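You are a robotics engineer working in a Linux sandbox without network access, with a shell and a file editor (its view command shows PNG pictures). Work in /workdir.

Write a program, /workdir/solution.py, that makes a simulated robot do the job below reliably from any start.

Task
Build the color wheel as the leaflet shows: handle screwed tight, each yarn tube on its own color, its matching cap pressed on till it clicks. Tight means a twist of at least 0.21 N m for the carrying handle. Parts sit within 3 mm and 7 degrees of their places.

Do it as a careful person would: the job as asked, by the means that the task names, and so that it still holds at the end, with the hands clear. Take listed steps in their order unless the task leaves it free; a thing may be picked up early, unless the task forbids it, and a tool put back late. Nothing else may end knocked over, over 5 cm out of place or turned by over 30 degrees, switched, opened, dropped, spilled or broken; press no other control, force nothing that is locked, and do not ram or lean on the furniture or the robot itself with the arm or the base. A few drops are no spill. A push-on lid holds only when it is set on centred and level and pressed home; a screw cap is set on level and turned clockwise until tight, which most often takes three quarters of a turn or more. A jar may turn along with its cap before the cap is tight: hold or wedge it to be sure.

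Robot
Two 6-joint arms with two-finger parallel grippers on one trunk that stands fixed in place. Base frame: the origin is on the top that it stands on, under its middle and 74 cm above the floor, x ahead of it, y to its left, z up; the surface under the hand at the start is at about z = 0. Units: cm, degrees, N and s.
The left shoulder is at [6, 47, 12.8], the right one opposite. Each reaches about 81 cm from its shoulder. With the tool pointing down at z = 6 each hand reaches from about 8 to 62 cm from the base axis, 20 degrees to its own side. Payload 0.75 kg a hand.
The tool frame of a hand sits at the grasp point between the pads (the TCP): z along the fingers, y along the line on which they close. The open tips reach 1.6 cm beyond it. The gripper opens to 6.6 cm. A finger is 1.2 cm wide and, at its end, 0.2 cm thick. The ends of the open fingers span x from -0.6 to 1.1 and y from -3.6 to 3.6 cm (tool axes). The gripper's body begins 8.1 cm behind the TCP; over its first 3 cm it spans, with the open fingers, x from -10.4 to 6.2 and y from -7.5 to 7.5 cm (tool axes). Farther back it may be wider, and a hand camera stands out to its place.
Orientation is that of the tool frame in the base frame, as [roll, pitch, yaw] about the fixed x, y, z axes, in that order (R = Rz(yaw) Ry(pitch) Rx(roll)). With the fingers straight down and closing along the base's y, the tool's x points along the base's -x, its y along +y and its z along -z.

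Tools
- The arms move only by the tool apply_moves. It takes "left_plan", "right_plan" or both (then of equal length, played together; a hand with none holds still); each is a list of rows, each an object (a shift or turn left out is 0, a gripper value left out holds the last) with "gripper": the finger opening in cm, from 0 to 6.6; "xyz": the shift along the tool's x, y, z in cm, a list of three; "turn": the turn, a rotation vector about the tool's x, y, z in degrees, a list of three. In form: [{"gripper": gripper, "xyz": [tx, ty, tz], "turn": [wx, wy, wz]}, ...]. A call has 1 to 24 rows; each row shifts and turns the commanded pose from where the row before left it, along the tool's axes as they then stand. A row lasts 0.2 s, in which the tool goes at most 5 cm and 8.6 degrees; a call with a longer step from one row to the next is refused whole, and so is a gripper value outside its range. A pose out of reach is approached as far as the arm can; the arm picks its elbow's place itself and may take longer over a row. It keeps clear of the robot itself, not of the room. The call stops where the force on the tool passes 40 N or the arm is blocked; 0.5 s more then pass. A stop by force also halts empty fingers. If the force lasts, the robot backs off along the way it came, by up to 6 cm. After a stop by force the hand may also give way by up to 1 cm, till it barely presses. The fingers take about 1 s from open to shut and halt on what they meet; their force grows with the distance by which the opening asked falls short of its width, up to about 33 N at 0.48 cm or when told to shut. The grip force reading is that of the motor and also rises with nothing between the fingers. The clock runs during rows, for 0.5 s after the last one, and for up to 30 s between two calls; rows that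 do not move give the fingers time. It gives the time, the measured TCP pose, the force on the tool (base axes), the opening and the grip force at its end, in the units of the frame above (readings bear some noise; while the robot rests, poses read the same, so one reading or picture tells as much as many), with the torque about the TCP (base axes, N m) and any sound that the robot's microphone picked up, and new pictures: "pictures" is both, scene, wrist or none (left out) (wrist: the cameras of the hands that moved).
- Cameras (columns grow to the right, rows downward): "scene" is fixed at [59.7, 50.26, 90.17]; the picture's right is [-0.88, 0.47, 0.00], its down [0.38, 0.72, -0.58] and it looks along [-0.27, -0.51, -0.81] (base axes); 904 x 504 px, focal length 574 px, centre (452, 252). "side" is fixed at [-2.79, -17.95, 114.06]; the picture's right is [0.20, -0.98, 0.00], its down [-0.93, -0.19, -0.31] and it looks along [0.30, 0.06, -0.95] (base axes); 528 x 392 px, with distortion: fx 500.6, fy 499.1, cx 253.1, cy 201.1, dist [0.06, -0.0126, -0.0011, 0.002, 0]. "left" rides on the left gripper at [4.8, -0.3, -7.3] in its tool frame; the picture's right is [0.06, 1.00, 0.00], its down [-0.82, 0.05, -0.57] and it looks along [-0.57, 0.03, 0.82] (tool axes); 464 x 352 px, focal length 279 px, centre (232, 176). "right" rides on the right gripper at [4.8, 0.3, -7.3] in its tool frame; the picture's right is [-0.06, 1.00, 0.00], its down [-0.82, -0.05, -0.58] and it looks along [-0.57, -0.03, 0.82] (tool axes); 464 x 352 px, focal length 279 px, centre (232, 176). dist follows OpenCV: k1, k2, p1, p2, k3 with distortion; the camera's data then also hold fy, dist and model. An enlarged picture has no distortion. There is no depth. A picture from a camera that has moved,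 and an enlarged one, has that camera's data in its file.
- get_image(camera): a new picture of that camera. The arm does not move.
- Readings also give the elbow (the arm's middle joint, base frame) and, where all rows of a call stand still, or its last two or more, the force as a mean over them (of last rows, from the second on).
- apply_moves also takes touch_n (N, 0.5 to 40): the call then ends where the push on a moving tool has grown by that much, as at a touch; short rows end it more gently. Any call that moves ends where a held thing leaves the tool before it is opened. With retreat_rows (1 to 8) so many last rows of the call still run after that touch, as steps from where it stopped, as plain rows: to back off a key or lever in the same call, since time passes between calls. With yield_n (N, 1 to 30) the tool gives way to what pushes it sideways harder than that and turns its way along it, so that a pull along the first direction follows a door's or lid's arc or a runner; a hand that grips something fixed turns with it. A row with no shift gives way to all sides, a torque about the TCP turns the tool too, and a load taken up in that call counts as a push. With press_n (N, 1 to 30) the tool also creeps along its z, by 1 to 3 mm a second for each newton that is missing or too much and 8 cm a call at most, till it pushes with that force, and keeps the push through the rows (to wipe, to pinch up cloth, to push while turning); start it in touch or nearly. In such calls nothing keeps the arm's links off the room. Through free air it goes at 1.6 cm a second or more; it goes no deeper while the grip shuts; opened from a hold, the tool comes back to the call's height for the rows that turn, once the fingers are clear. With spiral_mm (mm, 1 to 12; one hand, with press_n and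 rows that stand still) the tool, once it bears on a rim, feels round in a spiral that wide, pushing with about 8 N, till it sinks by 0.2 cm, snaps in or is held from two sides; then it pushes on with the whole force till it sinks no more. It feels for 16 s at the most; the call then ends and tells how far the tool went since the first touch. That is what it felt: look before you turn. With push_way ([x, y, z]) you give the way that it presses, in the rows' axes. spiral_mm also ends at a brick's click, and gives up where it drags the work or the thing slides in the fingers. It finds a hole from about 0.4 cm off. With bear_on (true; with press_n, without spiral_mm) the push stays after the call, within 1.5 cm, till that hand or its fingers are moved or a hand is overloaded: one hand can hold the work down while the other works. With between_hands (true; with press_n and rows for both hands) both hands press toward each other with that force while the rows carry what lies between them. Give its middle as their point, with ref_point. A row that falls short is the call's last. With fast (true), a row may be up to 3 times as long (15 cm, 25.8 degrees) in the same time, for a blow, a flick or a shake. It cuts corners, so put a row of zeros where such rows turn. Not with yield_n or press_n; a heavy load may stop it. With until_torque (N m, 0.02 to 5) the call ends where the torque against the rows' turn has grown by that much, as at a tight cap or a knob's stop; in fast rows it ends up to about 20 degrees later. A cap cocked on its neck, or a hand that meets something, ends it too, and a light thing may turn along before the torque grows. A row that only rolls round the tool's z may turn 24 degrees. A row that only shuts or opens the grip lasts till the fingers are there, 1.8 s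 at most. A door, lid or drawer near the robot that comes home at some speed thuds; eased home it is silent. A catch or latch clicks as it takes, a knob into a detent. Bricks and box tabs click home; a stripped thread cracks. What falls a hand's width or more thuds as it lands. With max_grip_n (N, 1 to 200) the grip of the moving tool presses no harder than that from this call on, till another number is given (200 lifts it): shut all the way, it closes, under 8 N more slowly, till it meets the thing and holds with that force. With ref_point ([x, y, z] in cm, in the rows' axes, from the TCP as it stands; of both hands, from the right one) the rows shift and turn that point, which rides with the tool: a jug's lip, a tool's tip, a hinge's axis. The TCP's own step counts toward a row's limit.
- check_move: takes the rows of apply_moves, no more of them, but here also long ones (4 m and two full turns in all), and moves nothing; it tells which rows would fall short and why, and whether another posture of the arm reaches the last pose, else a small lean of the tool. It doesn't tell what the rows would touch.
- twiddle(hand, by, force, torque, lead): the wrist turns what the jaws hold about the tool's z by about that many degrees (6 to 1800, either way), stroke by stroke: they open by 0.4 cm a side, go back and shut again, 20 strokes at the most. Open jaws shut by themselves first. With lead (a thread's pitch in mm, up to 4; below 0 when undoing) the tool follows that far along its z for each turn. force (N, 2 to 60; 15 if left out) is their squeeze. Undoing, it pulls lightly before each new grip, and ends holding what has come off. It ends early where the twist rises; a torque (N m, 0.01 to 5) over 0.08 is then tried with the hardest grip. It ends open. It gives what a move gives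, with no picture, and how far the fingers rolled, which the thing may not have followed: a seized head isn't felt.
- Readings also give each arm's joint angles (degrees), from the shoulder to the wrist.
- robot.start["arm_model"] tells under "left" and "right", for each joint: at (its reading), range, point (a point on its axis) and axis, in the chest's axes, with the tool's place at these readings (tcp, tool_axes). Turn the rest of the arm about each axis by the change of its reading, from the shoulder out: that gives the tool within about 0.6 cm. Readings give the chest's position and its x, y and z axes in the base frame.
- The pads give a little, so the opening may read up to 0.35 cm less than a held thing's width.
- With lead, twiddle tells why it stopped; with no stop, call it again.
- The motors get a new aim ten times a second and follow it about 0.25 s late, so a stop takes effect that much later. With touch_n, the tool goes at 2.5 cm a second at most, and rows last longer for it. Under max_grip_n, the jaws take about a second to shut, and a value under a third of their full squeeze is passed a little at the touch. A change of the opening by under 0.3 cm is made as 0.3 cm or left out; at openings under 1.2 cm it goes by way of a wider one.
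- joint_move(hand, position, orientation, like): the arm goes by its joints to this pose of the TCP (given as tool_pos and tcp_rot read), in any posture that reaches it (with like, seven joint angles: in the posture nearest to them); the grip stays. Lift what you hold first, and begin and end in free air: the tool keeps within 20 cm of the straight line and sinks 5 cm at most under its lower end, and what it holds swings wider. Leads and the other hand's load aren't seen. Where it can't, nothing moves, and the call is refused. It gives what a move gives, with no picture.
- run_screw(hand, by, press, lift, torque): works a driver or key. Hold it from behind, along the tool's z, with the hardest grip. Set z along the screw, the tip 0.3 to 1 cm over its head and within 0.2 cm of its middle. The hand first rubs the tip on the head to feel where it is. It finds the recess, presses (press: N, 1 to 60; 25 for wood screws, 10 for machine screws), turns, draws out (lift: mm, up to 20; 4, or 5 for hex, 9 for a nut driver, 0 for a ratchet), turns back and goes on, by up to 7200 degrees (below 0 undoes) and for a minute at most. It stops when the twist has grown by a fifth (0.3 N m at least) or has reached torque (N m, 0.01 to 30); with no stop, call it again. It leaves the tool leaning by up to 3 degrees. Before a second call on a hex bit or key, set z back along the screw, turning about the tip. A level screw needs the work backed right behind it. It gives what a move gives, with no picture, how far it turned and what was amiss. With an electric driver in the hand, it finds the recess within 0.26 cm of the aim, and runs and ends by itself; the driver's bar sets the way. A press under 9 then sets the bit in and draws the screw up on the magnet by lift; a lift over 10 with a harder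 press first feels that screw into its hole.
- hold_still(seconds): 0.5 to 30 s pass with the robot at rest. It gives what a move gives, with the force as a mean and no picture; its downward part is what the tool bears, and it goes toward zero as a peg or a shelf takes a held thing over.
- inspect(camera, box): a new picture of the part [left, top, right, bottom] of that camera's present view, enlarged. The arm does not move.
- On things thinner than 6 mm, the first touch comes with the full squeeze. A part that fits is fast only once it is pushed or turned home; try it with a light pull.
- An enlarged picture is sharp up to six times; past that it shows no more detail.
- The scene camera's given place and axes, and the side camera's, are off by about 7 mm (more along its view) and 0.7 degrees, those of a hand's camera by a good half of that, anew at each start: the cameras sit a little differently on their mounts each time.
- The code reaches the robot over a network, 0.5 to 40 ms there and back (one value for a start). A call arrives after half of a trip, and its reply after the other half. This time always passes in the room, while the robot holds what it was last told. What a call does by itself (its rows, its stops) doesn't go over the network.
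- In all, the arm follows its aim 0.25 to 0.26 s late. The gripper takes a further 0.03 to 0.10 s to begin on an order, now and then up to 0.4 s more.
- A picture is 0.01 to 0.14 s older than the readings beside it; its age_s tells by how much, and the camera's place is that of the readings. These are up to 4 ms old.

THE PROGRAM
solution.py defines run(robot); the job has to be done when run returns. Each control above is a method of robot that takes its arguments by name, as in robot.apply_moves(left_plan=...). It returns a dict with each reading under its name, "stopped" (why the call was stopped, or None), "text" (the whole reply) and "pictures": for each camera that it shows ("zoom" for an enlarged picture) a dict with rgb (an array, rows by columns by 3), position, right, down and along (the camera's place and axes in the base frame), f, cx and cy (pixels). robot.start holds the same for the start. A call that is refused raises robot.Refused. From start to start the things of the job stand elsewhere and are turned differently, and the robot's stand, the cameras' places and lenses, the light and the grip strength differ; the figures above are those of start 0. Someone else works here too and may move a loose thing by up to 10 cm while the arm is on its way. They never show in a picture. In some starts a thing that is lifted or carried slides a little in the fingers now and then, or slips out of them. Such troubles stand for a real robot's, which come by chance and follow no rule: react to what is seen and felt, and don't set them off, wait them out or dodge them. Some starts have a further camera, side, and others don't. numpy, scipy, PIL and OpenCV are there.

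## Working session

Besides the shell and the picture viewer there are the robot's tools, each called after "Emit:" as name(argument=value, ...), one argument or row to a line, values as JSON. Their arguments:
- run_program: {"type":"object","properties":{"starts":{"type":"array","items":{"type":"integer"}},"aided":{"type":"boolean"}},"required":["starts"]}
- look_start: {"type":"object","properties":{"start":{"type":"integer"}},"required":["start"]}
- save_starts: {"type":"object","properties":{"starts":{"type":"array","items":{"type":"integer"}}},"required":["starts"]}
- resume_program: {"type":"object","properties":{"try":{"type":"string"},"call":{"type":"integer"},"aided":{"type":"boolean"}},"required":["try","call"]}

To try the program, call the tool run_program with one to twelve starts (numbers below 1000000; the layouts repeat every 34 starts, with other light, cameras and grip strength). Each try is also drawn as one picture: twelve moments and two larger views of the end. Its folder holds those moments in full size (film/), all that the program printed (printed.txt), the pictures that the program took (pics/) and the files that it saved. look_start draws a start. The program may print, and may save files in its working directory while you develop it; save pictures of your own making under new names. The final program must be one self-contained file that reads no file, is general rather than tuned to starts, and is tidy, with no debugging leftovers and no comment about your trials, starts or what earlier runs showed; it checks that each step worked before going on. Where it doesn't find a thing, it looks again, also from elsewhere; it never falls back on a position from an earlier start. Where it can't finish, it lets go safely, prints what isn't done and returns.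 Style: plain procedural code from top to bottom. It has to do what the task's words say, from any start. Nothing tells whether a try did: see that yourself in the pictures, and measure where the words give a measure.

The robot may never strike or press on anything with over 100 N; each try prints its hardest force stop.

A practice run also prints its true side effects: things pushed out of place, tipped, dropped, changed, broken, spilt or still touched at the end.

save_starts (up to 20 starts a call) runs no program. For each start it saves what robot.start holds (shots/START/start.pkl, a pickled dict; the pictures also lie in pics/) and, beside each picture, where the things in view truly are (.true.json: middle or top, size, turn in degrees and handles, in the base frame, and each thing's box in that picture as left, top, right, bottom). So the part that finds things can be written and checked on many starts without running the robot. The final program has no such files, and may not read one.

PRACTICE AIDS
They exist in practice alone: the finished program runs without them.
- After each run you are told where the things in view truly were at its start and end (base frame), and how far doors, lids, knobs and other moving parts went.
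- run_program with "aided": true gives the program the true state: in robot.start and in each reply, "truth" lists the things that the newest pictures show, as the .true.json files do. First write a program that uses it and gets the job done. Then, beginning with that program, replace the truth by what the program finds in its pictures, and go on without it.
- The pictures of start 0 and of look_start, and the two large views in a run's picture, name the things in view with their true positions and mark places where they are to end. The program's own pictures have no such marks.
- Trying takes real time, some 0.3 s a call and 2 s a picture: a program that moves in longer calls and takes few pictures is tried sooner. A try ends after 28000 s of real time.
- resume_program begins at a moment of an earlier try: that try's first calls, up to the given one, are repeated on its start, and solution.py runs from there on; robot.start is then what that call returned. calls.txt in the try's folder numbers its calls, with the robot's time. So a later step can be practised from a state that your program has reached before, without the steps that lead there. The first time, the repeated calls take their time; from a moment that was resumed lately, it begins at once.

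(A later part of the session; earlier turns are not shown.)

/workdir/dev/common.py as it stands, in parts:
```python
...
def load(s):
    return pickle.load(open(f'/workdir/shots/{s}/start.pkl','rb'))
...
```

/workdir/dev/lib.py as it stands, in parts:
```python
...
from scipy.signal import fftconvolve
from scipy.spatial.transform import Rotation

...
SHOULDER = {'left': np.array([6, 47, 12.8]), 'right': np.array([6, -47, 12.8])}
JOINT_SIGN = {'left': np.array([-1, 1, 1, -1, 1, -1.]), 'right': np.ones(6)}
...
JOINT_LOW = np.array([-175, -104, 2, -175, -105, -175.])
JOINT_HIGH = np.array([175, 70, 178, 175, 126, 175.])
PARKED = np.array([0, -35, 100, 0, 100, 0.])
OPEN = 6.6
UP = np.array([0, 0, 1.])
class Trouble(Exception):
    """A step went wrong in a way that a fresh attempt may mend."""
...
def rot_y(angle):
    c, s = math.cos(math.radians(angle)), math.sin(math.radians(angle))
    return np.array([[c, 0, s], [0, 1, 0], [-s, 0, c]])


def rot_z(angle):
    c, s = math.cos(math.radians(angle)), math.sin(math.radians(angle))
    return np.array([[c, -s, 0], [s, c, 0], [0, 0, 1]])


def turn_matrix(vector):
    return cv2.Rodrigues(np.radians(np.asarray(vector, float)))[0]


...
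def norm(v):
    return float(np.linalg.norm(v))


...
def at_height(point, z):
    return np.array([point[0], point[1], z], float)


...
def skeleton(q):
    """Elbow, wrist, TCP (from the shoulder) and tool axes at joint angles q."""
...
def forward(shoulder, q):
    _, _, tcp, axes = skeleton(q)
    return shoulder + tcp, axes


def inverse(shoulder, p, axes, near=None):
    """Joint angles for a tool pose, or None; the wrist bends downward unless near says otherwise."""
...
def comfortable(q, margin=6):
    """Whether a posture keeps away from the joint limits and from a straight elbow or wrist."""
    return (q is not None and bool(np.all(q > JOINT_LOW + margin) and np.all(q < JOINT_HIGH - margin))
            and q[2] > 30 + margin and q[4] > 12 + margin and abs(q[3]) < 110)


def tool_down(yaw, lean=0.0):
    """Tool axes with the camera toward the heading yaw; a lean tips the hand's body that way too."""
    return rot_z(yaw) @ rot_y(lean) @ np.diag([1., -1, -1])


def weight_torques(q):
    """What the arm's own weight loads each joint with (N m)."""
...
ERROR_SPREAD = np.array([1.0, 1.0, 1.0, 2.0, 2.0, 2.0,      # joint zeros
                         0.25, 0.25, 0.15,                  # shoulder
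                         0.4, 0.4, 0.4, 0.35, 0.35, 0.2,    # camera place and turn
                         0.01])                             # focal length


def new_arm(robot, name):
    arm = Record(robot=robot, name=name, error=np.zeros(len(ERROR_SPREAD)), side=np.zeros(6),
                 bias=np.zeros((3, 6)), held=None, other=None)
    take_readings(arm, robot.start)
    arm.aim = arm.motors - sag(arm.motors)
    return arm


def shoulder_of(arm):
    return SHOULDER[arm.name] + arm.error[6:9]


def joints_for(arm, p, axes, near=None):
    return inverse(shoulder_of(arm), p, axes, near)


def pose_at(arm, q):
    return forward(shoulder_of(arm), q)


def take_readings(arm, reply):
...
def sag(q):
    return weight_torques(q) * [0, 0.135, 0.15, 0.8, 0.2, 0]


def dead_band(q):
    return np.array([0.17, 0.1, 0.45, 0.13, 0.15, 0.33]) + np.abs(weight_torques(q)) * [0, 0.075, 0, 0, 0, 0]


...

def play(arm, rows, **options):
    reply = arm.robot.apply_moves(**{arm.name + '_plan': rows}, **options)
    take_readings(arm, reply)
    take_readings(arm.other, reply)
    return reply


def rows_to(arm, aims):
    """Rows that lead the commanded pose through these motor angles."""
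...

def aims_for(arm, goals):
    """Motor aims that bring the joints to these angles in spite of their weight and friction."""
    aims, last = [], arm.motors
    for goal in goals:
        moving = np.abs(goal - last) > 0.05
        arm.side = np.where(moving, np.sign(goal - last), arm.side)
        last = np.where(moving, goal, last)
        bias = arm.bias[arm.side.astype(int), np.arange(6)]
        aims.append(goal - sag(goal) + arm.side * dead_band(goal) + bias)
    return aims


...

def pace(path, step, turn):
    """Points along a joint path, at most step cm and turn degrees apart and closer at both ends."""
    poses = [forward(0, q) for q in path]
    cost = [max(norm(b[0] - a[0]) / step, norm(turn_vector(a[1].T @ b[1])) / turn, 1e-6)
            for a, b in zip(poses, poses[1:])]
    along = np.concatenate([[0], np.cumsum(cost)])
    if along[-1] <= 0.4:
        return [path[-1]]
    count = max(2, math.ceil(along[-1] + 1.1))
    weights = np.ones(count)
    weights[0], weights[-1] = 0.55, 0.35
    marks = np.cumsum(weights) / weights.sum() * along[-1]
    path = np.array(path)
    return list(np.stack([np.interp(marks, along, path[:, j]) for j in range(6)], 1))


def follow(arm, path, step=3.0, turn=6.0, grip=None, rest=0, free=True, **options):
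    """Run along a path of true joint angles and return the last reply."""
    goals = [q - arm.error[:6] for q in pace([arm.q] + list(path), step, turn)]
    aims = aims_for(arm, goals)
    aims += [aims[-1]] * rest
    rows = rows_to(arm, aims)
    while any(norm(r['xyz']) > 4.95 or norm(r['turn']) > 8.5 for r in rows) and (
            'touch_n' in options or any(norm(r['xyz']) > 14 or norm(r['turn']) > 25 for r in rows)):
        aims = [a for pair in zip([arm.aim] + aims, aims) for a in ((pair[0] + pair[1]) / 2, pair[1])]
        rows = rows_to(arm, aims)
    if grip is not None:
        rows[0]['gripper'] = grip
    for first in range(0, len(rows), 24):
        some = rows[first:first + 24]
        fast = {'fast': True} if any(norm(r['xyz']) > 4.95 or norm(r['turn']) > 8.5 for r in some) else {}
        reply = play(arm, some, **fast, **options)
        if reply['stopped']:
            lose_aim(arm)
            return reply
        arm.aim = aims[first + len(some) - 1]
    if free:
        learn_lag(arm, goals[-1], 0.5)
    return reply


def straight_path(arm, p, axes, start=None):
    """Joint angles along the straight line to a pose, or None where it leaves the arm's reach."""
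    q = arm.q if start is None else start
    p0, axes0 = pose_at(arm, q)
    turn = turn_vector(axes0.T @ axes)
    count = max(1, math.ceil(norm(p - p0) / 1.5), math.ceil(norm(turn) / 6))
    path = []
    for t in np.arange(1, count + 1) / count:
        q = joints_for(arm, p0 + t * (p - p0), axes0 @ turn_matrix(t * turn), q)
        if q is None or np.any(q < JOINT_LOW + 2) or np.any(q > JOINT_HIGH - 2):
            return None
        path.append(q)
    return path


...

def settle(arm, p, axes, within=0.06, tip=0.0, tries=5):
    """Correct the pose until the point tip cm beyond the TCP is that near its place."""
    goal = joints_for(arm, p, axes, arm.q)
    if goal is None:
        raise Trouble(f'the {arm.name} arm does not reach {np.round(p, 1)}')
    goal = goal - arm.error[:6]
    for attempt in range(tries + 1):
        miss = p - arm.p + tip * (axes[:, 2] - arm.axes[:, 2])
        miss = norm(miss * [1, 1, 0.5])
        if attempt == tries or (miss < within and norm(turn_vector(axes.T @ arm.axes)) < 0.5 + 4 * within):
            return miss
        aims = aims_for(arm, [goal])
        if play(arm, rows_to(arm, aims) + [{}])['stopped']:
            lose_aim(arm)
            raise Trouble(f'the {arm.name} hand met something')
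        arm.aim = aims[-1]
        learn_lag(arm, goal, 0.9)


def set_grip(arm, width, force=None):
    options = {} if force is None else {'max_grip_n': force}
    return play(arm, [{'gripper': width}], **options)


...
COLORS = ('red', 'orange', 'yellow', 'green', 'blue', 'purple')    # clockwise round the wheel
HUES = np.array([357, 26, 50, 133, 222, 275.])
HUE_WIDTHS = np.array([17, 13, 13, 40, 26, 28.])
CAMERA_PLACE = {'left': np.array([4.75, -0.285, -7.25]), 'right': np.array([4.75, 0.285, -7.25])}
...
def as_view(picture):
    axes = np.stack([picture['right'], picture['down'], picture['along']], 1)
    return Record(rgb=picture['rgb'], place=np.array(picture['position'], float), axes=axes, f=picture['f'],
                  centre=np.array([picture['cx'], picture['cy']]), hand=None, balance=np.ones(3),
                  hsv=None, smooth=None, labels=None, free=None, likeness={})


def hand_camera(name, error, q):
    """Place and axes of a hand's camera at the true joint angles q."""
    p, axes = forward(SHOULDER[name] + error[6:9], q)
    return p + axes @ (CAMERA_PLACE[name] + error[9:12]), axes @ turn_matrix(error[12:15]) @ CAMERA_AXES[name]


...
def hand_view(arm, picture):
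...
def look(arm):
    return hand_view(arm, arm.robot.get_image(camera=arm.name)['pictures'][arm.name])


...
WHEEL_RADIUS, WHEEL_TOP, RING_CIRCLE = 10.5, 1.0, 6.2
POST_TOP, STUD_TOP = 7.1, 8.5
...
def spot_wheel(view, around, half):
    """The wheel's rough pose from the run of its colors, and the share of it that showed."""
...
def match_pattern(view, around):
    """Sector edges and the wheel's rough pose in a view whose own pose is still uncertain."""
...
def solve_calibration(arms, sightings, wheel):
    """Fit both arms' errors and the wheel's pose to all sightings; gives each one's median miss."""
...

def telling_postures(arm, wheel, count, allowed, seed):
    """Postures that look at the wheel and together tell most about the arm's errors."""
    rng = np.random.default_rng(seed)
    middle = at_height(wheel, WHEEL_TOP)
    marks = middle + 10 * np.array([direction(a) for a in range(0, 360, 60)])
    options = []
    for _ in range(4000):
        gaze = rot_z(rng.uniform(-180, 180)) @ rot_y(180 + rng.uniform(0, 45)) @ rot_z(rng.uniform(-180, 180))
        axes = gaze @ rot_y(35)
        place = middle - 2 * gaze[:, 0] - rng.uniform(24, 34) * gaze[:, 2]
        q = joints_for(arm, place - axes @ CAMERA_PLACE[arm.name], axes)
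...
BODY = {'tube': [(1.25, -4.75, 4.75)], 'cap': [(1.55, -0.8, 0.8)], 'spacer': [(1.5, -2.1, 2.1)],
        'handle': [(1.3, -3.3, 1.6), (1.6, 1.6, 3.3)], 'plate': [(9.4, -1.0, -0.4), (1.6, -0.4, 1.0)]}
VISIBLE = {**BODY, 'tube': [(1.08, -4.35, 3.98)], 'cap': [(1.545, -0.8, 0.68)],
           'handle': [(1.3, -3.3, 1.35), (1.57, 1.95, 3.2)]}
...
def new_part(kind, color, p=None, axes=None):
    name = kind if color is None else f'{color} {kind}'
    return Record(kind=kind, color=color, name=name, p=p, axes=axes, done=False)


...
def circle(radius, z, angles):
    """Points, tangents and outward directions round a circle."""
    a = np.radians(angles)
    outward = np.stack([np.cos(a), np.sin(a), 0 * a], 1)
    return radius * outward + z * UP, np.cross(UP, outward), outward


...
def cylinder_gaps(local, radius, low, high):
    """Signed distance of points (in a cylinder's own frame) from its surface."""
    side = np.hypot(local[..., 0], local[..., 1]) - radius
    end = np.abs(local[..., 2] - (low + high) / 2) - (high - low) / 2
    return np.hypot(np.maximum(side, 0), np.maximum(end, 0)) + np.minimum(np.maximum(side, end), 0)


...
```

View /workdir/view/s1.png

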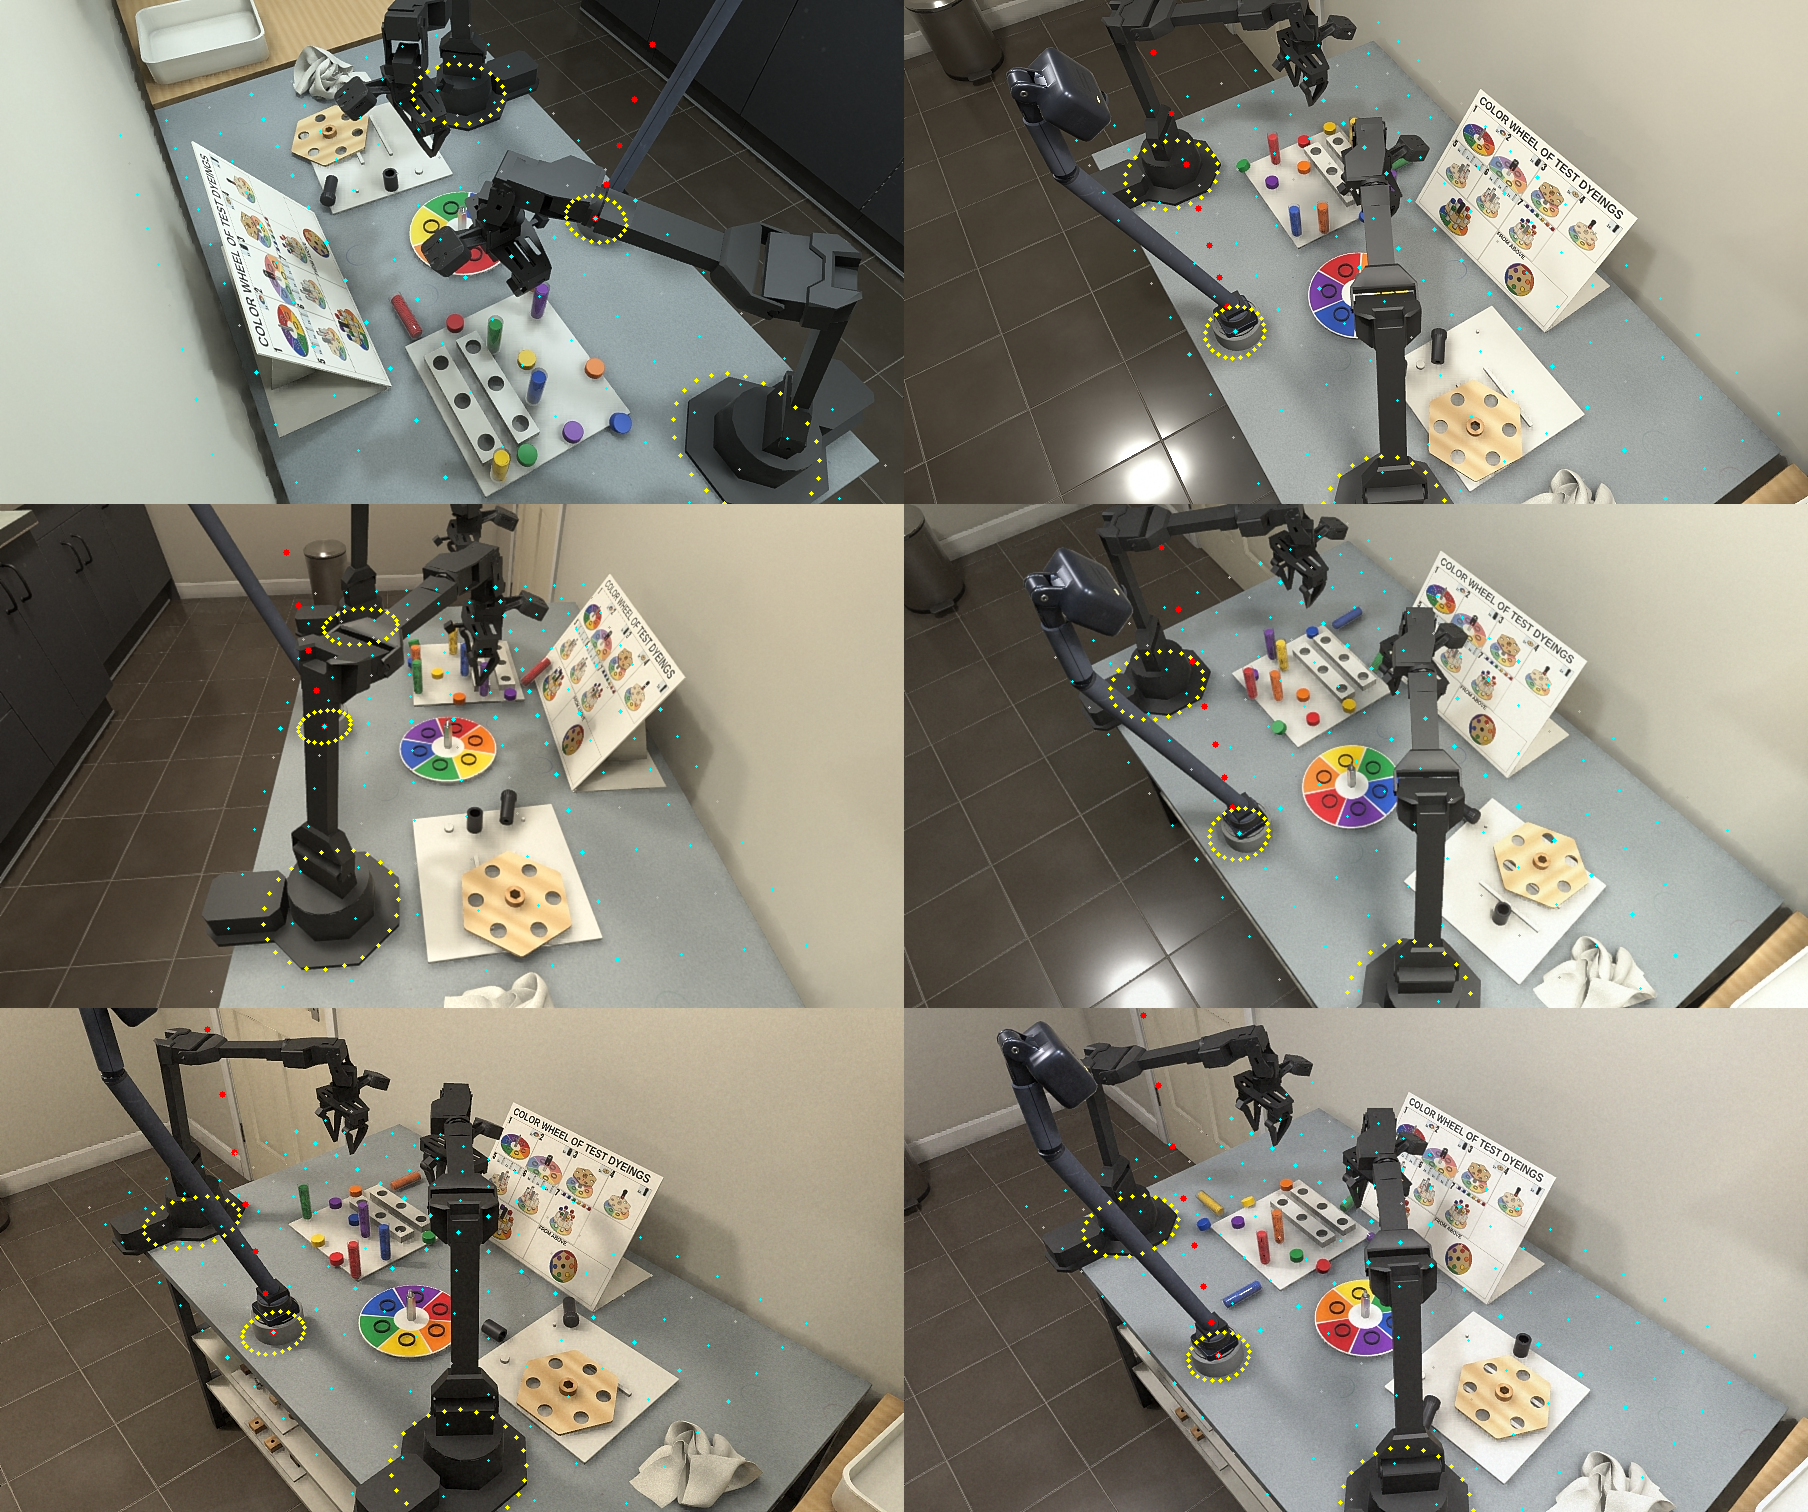

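```bash
cd /workdir; python - <<'E'
s=open('src/20_motion.py').read()
s=s.replace('''def new_arm(robot, name):
    arm = Record(robot=robot, name=name, error=np.zeros(len(ERROR_SPREAD)), side=np.zeros(6),
                 bias=np.zeros((3, 6)), held=None, other=None)
    take_readings(arm, robot.start)
    arm.aim = arm.motors - sag(arm.motors)
    return arm
''','''SLACK = np.array([0.07, 0.2, 0.3, 0.15, 0.3, 0.4])          # smaller setbacks don't reverse a joint


def new_arm(robot, name):
    arm = Record(robot=robot, name=name, error=np.zeros(len(ERROR_SPREAD)), side=np.ones(6),
                 band=np.array([0.22, 0.15, 0.45, 0.15, 0.13, 0.28]), held=None, other=None)
    take_readings(arm, robot.start)
    arm.aim = arm.motors - sag(arm.motors)
    return arm
''').replace("focal length\n\n\nSLACK","focal length\nSLACK")
a=s.index('def dead_band'); b=s.index('def play')
s=s[:a]+'''def resting_aim(arm, q):
    """The aim under which the joints rest at q, given their weight and the way they last turned."""
    band = arm.band + np.abs(weight_torques(q)) * [0, 0.075, 0, 0, 0, 0]
    return q - sag(q) + arm.side * band


'''+s[b:]
a=s.index('def aims_for'); b=s.index('def pace')
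s=s[:a]+'''def aims_for(arm, goals):
    """Motor aims that bring the joints through these angles."""
    aims, farthest = [], arm.motors
    for goal in goals:
        arm.side = np.where((goal - farthest) * arm.side < -SLACK, -arm.side, arm.side)
        farthest = np.where((goal - farthest) * arm.side > 0, goal, farthest)
        aims.append(resting_aim(arm, goal))
    return aims


'''+s[b:]
a=s.index('def follow'); b=s.index('def straight_path')
s=s[:a]+'''def too_long(rows, times=1):
    return any(norm(row['xyz']) > 4.9 * times or norm(row['turn']) > 8.4 * times for row in rows)


def follow(arm, path, step=3.0, turn=6.0, grip=None, rest=0, free=True, **options):
    """Run along a path of true joint angles; a move through free air also teaches where the aim lies."""
    goals = [q - arm.error[:6] for q in pace([arm.q] + list(path), step, turn)]
    former_side = arm.side
    aims = aims_for(arm, goals)
    while too_long(rows_to(arm, aims), 1 if 'touch_n' in options else 3):
        aims = [aim for before, after in zip([arm.aim] + aims, aims) for aim in ((before + after) / 2, after)]
    aims += [aims[-1]] * rest
    for first in range(0, len(aims), 24):
        rows = rows_to(arm, aims[first:first + 24])
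        if grip is not None and first == 0:
            rows[0]['gripper'] = grip
        reply = play(arm, rows, **options, **({'fast': True} if too_long(rows) else {}))
        if reply['stopped']:
            arm.aim = arm.motors - sag(arm.motors)
            return reply
        arm.aim = aims[first + len(rows) - 1]
    if free:
        beyond = arm.motors - goals[-1]
        arm.band = np.clip(arm.band - 0.1 * (arm.side != former_side) * np.clip(beyond * arm.side, -0.4, 0.4), 0, 1)
        arm.aim = arm.aim + beyond - 0.35 * np.clip(beyond, -0.4, 0.4)
    return reply


'''+s[b:]
a=s.index('def settle'); b=s.index('def set_grip')
s=s[:a]+s[b:]
open('src/20_motion.py','w').write(s)

s=open('src/10_geom.py').read()
s=s.replace('''    """Whether a posture keeps away from the joint limits and from a straight elbow or wrist."""
    return (q is not None and bool(np.all(q > JOINT_LOW + margin) and np.all(q < JOINT_HIGH - margin))
            and q[2] > 30 + margin and q[4] > 12 + margin and abs(q[3]) < 110)
''','''    """Whether a posture keeps away from the joint limits and from a straight elbow or wrist."""
    return (q is not None and bool(np.all(q > JOINT_LOW + margin) and np.all(q < JOINT_HIGH - margin))
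            and q[2] > 30 + margin and abs(q[3]) < 116 - margin
            and 12 + margin < q[4] < 126 - margin + 22 * min(0, math.cos(math.radians(q[5]))))


def strain(q):
    """How awkward a posture is, from 0 to a few units."""
    return (q[3] / 90) ** 2 + (q[5] / 160) ** 4 + max(0, (55 - q[2]) / 20) ** 2 + max(0, (40 - q[4]) / 20) ** 2
''')
open('src/10_geom.py','w').write(s)
E
cat > src/55_room.py <<'E'


# ---------------------------------------------------------------- keeping clear of things
#
# Fixtures are shaped like the parts, with boxes (two opposite corners) besides the cylinders.

BODY.update({
    'wheel': [(WHEEL_RADIUS, 0, WHEEL_TOP), (1.0, 0, STUD_TOP)],
    'pole': [(5.5, -2, 80)],
    'arm base': [(10.6, 0, 1.2), (7.0, 0, 17)],
    'unseen things': [((-10, -90, 0), (90, 90, 11.5))],
    'unseen leaflet': [((0, -60, -5), (20, 60, 45))],
})
FINGER_LEVELS = np.array([[1.6, -0.3, 0.8, 0.1, 0.25], [0, -1.0, 1.3, 0.15, 1.05],        # z, x range, y range
                          [-2.5, -1.8, 2.0, 0.4, 2.15], [-5, -2.85, 2.85, 0.7, 3.05], [-7, -2.85, 2.85, 0.7, 3.2]])
HAND_BALLS = np.array([[x, y, -8.6, 2.1] for x in (-1.4, 1.4) for y in np.linspace(-6.3, 6.3, 7)]
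                      + [[x, y, z, 2.2] for x in (-10.1, -7.6, -5.1) for y in (-1.9, 1.9) for z in (-9.6, -12.2)]
                      + [[4.6, y, z, 2.0] for y in (-0.8, 0.8) for z in (-8.2, -10.2)]
                      + [[0, 0, z, 5.2] for z in (-13, -16.5)])


def hand_balls(width):
    """Balls (x, y, z, radius) in the tool frame that cover the fingers and the hand's body."""
    levels = np.array([[np.interp(-z, -FINGER_LEVELS[:, 0], column) for column in FINGER_LEVELS.T]
                       for z in (1.6, 0.9, 0.1, -0.8, -1.8, -2.9, -4, -5, -6.2)])
    fingers = [[x, side * (width / 2 + y), z, 0.1] for z, x0, x1, y0, y1 in levels for side in (-1, 1)
               for x, y in ((x0, y0), (x1, y0), (x0, y1), ((x0 + x1) / 2, y1), (x1, y1))]
    return np.vstack([fingers, HAND_BALLS])


def held_balls(held):
    rims = [circle(radius, z, np.linspace(0, 360, 8 if radius < 3 else 30, endpoint=False))[0]
            for radius, low, high in BODY[held.part.kind] for z in np.linspace(low, high, 2 + int((high - low) / 2))]
    points = held.p + np.vstack(rims) @ held.axes.T
    return np.hstack([points, np.full((len(points), 1), 0.15)])


def balls_at(arm, postures, balls):
    """Centres (a row for each posture) and radii of the hand's balls and the forearm's."""
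    centres = []
    for q in postures:
        elbow, wrist, tcp, axes = skeleton(q)
        centres.append(np.vstack([tcp + balls[:, :3] @ axes.T, np.linspace(wrist, elbow, 7)]))
    return shoulder_of(arm) + np.array(centres), np.append(balls[:, 3], [4.8] * 7)


def carried_balls(arm, width=None):
    balls = hand_balls(arm.width if width is None else width)
    return np.vstack([balls, held_balls(arm.held)]) if arm.held else balls


def box_gaps(local, low, high):
    beyond = np.maximum(low - local, local - high)
    return np.linalg.norm(np.maximum(beyond, 0), axis=-1) + np.minimum(beyond.max(-1), 0)


def gaps_to(thing, points):
    local = (points - thing.p) @ thing.axes
    return np.min([cylinder_gaps(local, *shape) if len(shape) == 3 else box_gaps(local, *shape)
                   for shape in BODY[thing.kind]], 0)


def obstacles(world, without=()):
    held = [arm.held.part for arm in world.arms if arm.held]
    return [thing for thing in world.fixtures + world.parts
            if thing.p is not None and not any(thing is other for other in (*without, *held))]


def clearance(world, arm, postures, balls, without=()):
    """The room that is left round the arm in each posture; fingertips may come close to what is flat."""
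    centres, radii = balls_at(arm, postures, balls)
    flat_bonus = 0.5 * (radii < 0.12)
    gaps = centres[..., 2] + flat_bonus
    for thing in obstacles(world, without):
        near = ((centres - thing.p) ** 2).sum(-1) < (18 if thing in world.parts else 200) ** 2
        if near.any():
            bonus = np.broadcast_to(flat_bonus, near.shape)[near] if 'board' in thing.kind else 0
            gaps[near] = np.minimum(gaps[near], gaps_to(thing, centres[near]) + bonus)
    return (gaps - radii).min(1)


def room_between_arms(arm, postures, others=None):
    """The least distance from the arm in these postures to the other arm, in its present or the given ones."""
    mine, my_radii = balls_at(arm, postures, carried_balls(arm)[::2])
    theirs, their_radii = balls_at(arm.other, others or [arm.other.q], carried_balls(arm.other)[::2])
    apart = cdist(mine.reshape(-1, 3), theirs.reshape(-1, 3))
    return (apart - np.tile(my_radii, len(mine))[:, None] - np.tile(their_radii, len(theirs))).min()


# ---------------------------------------------------------------- finding a way

def joint_line(a, b):
    return list(np.linspace(a, b, 2 + int(np.abs(b - a).max() / 3)))


def ways_out(arm, q):
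    """Paths that raise the hand from a posture by more and more."""
    p, axes = pose_at(arm, q)
    ways = [[q]]
    for rise in (3, 7, 12):
        path = straight_path(arm, p + rise * UP, axes, q)
        if path and comfortable(path[-1], 0):
            ways.append([q] + path)
    for way in (ways[0], ways[-1]):
        last = way[-1]
        raised = last + np.array([0, -14, 0, 0, 0, 0]), last + np.array([0, -26, 14, 0, 0, 0])
        folded = np.array([last[0], *PARKED[1:5], last[5]])
        ways += [way + joint_line(last, end)[1:] for end in (*raised, folded) if comfortable(end, 0)]
    return ways


def plan_path(world, arm, goal, balls, shun_other):
    """The shortest of some raised paths to a posture that keeps clear of everything, or None."""
    ends = np.array([arm.p, pose_at(arm, goal)[0]])
    room_at_ends = np.minimum(clearance(world, arm, [arm.q, goal], balls), 3) - 0.3

    def clear(path):
        places = np.array([pose_at(arm, q)[0] for q in path])
        needed = np.minimum((room_at_ends + 0.2 * cdist(places, ends)).min(1), 2.2)
        return (np.all(clearance(world, arm, path, balls) > needed)
                and (not shun_other or room_between_arms(arm, path[::2]) > shun_other))

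    def length(way):
        return sum(np.abs((b - a) * [1, 1, 0.6, 0.4, 0.4, 0.3]).max() for a, b in zip(way, way[1:]))

    outs, ins = ([(way, length(way)) for way in ways_out(arm, q) if clear(way)] for q in (arm.q, goal))
    pairs = [(out_length + in_length + length([out[-1], into[-1]]), out, into)
             for out, out_length in outs for into, in_length in ins]
    for _, out, into in sorted(pairs, key=lambda pair: pair[0]):
        middle = joint_line(out[-1], into[-1])
        if clear(middle):
            return out[1:] + middle[1:] + into[-2::-1]
    return None


def travel(world, arm, goal, width=None, make_way=True):
    """Take the arm to a posture; the other arm parks if it is in the way and may give way."""
    balls = carried_balls(arm, max(arm.width, width or 0))
    path = plan_path(world, arm, goal, balls, 0 if make_way else 2.5)
    if path is None:
        raise Trouble(f'no clear way for the {arm.name} arm')
    if make_way and min(room_between_arms(arm, path[::2]) + 4, room_between_arms(arm, [goal])) < 9:
        park(world, arm.other)
    step, turn = (5, 12) if arm.held else (7, 16)
    stopped = follow(arm, path, step, turn, grip=width, rest=1)['stopped']
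    if stopped:
        raise Trouble(f'the {arm.name} arm was stopped on its way: {stopped}')


def park(world, arm):
    if np.abs(arm.q - PARKED).max() > 3:
        travel(world, arm, PARKED, make_way=False)


def view_postures(arm, target, distances, tilts, step=20):
    """Postures in which the hand's camera has the target in the part of its picture above the fingers."""
    for azimuth in range(0, 360, step):
        for tilt in tilts:
            gaze = rot_z(azimuth) @ rot_y(180 + tilt)
            for roll in range(0, 360, 30):
                axes = gaze @ rot_z(roll) @ rot_y(23)
                for distance in distances:
                    place = target - distance * gaze[:, 2]
                    q = joints_for(arm, place - axes @ CAMERA_PLACE[arm.name], axes)
                    if comfortable(q):
                        yield q, place


def best_view(world, arm, target, distances, tilts, cost=None, others=None):
    """The cheapest view posture that has room; with others, also beside these postures of the other arm."""
    options = [(np.abs(q - arm.q).max() / 150 + 0.5 * strain(q) + (cost(place) if cost else 0), q)
               for q, place in view_postures(arm, target, distances, tilts)]
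    balls = hand_balls(OPEN)
    for _, q in sorted(options, key=lambda option: option[0]):
        if clearance(world, arm, [q], balls)[0] > 2.2 and (not others or room_between_arms(arm, [q], others) > 4.5):
            return q
    return None


def closeup(arm, target, half):
    """An enlarged view that reaches half cm to either side of the target."""
    place, axes = hand_camera(arm.name, arm.error, arm.q)
    given = arm.robot.start['pictures'][arm.name]
    local = (target - place) @ axes
    size = np.array(given['rgb'].shape[1::-1])
    reach = size / 2 * np.clip(given['f'] * half / local[2] / (size[1] / 2), 1 / 6, 1)
    middle = np.clip(size / 2 + given['f'] * local[:2] / local[2], reach, size - reach)
    reply = arm.robot.inspect(camera=arm.name, box=[*(middle - reach).tolist(), *(middle + reach).tolist()])
    return hand_view(arm, reply['pictures']['zoom'])
E
cat > src/60_start.py <<'E'


# ---------------------------------------------------------------- getting one's bearings

def fixture(kind, p, axes=np.eye(3)):
    return new_part(kind, None, np.array(p, float), axes)


def new_world(robot):
    left, right = new_arm(robot, 'left'), new_arm(robot, 'right')
    left.other, right.other = right, left
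    parts = [new_part(kind, None) for kind in ('spacer', 'plate', 'handle')]
    parts += [new_part(kind, color) for kind in ('tube', 'cap') for color in TUBE_ORDER]
    fixtures = [fixture('pole', (0, 0, 0), rot_y(-17)), fixture('unseen things', (0, 0, 0)),
                fixture('unseen leaflet', (48, 0, 0), rot_y(20))]
    fixtures += [fixture('arm base', at_height(shoulder, 0)) for shoulder in SHOULDER.values()]
    return Record(robot=robot, arms=[left, right], parts=parts, fixtures=fixtures, wheel=None)


def scene_view(world):
    return as_view(world.robot.get_image(camera='scene')['pictures']['scene'])


def rough_wheel(world):
    """The wheel's rough pose, from the first pictures or else from further ones."""
    def views():
        yield as_view(world.robot.start['pictures']['scene'])
        for arm in world.arms:
            yield hand_view(arm, world.robot.start['pictures'][arm.name])
        for arm in world.arms:
            park(world, arm)
        yield scene_view(world)
        for arm in world.arms:
            yield from survey_views(world, arm)

    for view in views():
        wheel, share = spot_wheel(view, (28, 0), 25)
        if share > 0.35:
            return wheel
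    raise Trouble('the wheel base is nowhere to be seen')


def calibrate(world):
    """Find the errors of both arms and their cameras from views of the wheel."""
    wheel, sightings = rough_wheel(world), []
    for arm in world.arms:
        park(world, arm.other)

        def allowed(q):
            return clearance(world, arm, [q], hand_balls(OPEN))[0] > 3.5

        for q in telling_postures(arm, wheel, 8, allowed):
            travel(world, arm, q)
            view = look(arm)
            match = match_pattern(view, wheel)
            if match:
                sightings.append((view, match[0]))
                wheel = match[1]
    if min(sum(view.hand == arm.name for view, _ in sightings) for arm in world.arms) < 5:
        raise Trouble('too few views showed the wheel')
    world.wheel, misses = solve_calibration(world.arms, sightings, wheel)
    if max(misses) > 1.5:
        raise Trouble('the views of the wheel do not agree')
    return [view for view, _ in sightings]


def survey_views(world, arm, turn=0):
    """Views from above of the arm's half of the table."""
    side = np.sign(SHOULDER[arm.name][1])
    spots = [((20, 12), (14, 26)), ((45, 12), (36, 8)), ((44, 42), (40, 34)), ((22, 42), (28, 52))]
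    for target, above in spots:
        target = at_height(np.array(target) * [1, side], 1)
        wish = target + rot_z(turn) @ (at_height(np.array(above) * [1, side], 1) - target)
        q = best_view(world, arm, target, (34, 38), (8, 22), lambda place: norm((place - wish)[:2]) / 6)
        if q is not None:
            travel(world, arm, q, OPEN)
            yield look(arm)
E
python - <<'E'
s=open('/workdir/src/10_geom.py').read()
s=s.replace("from scipy.spatial.transform","from scipy.spatial.distance import cdist\nfrom scipy.spatial.transform")
open('/workdir/src/10_geom.py','w').write(s)
s=open('/workdir/src/30_camera.py').read()
s=s.replace("HUES = np","TUBE_ORDER = ('red', 'orange', 'yellow', 'purple', 'blue', 'green')\nHUES = np",1)
open('/workdir/src/30_camera.py','w').write(s)
s=open('/workdir/src/40_wheel.py').read()
s=s.replace("count, allowed, seed)","count, allowed)").replace("default_rng(seed)","default_rng(0)")
open('/workdir/src/40_wheel.py','w').write(s)
s=open('/workdir/src/55_room.py').read()
s=s.replace("(18 if thing in world.parts else 200)","(18 if thing.kind in VISIBLE else 200)")
open('/workdir/src/55_room.py','w').write(s)
E
grep -n "VISIBLE =" src/50_parts.py; python dev/build.py
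cat > solution.py <<'E'
import sys; sys.path.insert(0,'/workdir/dev')
from lib import *
import pickle,time
def run(robot):
    t=time.process_time()
    w=new_world(robot); cv=calibrate(w); print('cal',len(cv),w.wheel.round(1),round(time.process_time()-t,1))
    views=[]
    for a in w.arms[::-1]:
        views+=list(survey_views(w,a))
    print('survey',len(views),round(time.process_time()-t,1),[a.band.round(2) for a in w.arms])
    T={}
    for a in w.arms: park(w,a)
    for cam in ('scene','left','right'):
        r=robot.get_image(camera=cam); x=r['truth']; x=x if isinstance(x,list) else x['things']
        T.update({t['name']:t for t in x})
    for v in cv+views: v.hsv=v.smooth=v.labels=v.free=None; v.likeness={}
    pickle.dump(dict(cal=cv,views=views,truth=T,wheel=w.wheel,err=[a.error for a in w.arms]),open('survey.pkl','wb'))
E
cat > dev/fake.py <<'E'
# kinematic stand-in for planning tests
from vis import *
class Fake:
    class Refused(Exception): pass
    def __init__(s,start=0):
        s.start=cm.load(start); s.calls=0; s.t=0
        s.q={h:np.delete(np.array(s.start[h+'_joint angles'],float),2)*JOINT_SIGN[h] for h in SHOULDER}
        s.aim={h:forward(SHOULDER[h],q-sag(q)) for h,q in s.q.items()}; s.w={h:6.6 for h in SHOULDER}
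    def apply_moves(s,**k):
        s.calls+=1
        for h in SHOULDER:
            rows=k.get(h+'_plan')
            if not rows: continue
            assert len(rows)<=24; s.t+=0.5+0.2*len(rows)
            for r in rows:
                p,A=s.aim[h]; s.aim[h]=p+A@np.array(r.get('xyz',[0,0,0.])),A@turn_matrix(r.get('turn',[0,0,0.]))
                q=inverse(SHOULDER[h],*s.aim[h],s.q[h]); assert q is not None
                s.q[h]=q+sag(q); s.w[h]=r.get('gripper',s.w[h])
        return s.read()
    def read(s):
        o={'stopped':None,'text':'','time_s':s.t}
        for h,q in s.q.items():
            p,A=forward(SHOULDER[h],q)
            o.update({h+'_tool_pos':p,h+'_tcp_rot':Rotation.from_matrix(A).as_euler('xyz',degrees=True),h+'_joint angles':np.insert(q*JOINT_SIGN[h],2,0),h+'_gripper_width':s.w[h],h+'_contact_force':[0,0,0],h+'_wrist_torque':[0,0,0]})
        return o
E
cat > dev/p1.py <<'E'
from fake import *
import time
lib.look=lambda arm:(arm.name,arm.q.round(),hand_camera(arm.name,arm.error,arm.q)[0].round())
for s in (0,3,5,26,30):
    r=Fake(s); w=new_world(r); t=time.time()
    wheel=rough_wheel(w)
    for arm in w.arms:
        park(w,arm.other)
        qs=telling_postures(arm,wheel,8,lambda q:clearance(w,arm,[q],hand_balls(OPEN))[0]>3.5)
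        for q in qs: travel(w,arm,q)
    print(s,wheel,len(qs),r.calls,round(r.t),round(time.time()-t,1))
    for a in w.arms[::-1]:
        V=list(survey_views(w,a))
        if s==0: print(*V,sep='\n')
    print(r.calls,round(r.t),round(time.time()-t,1))
E
cd dev; python p1.py
```

```text
10:VISIBLE = {**BODY, 'tube': [(1.08, -4.35, 3.98)], 'cap': [(1.545, -0.8, 0.68)],
0 [25.55 -9.1  82.68] 8 18 37 0.9
('right', array([ 48., -31., 114.,  28.,  82.,  73.]), array([ 13., -25.,  36.]))
('right', array([49., 18., 63.,  2., 89., 97.]), array([33., -7., 32.]))
('right', array([19., -1., 86.,  1., 95., 79.]), array([ 37., -31.,  33.]))
('right', array([-31.,  -5., 105.,  23., 119.,  34.]), array([ 28., -53.,  33.]))
('left', array([-53., -23., 105., -21.,  91., -51.]), array([13., 24., 36.]))
('left', array([-49.,  18.,  63.,  -2.,  88., -97.]), array([33.,  7., 32.]))
('left', array([-19.,  -1.,  86.,  -1.,  95., -78.]), array([37., 31., 33.]))
('left', array([ 31.,  -5., 105., -24., 119., -34.]), array([28., 53., 33.]))
26 50 1.3
3 [ 21.7  -16.1  -18.55] 8 18 36 0.9
26 50 1.3
5 [32.9  9.8 -5.1] 8 18 37 0.9
26 51 1.3
26 [ 34.3  -12.95 -77.17] 8 18 40 0.9
26 54 1.3
30 [ 33.95 -14.    83.83] 8 18 39 0.9
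26 53 1.3
```

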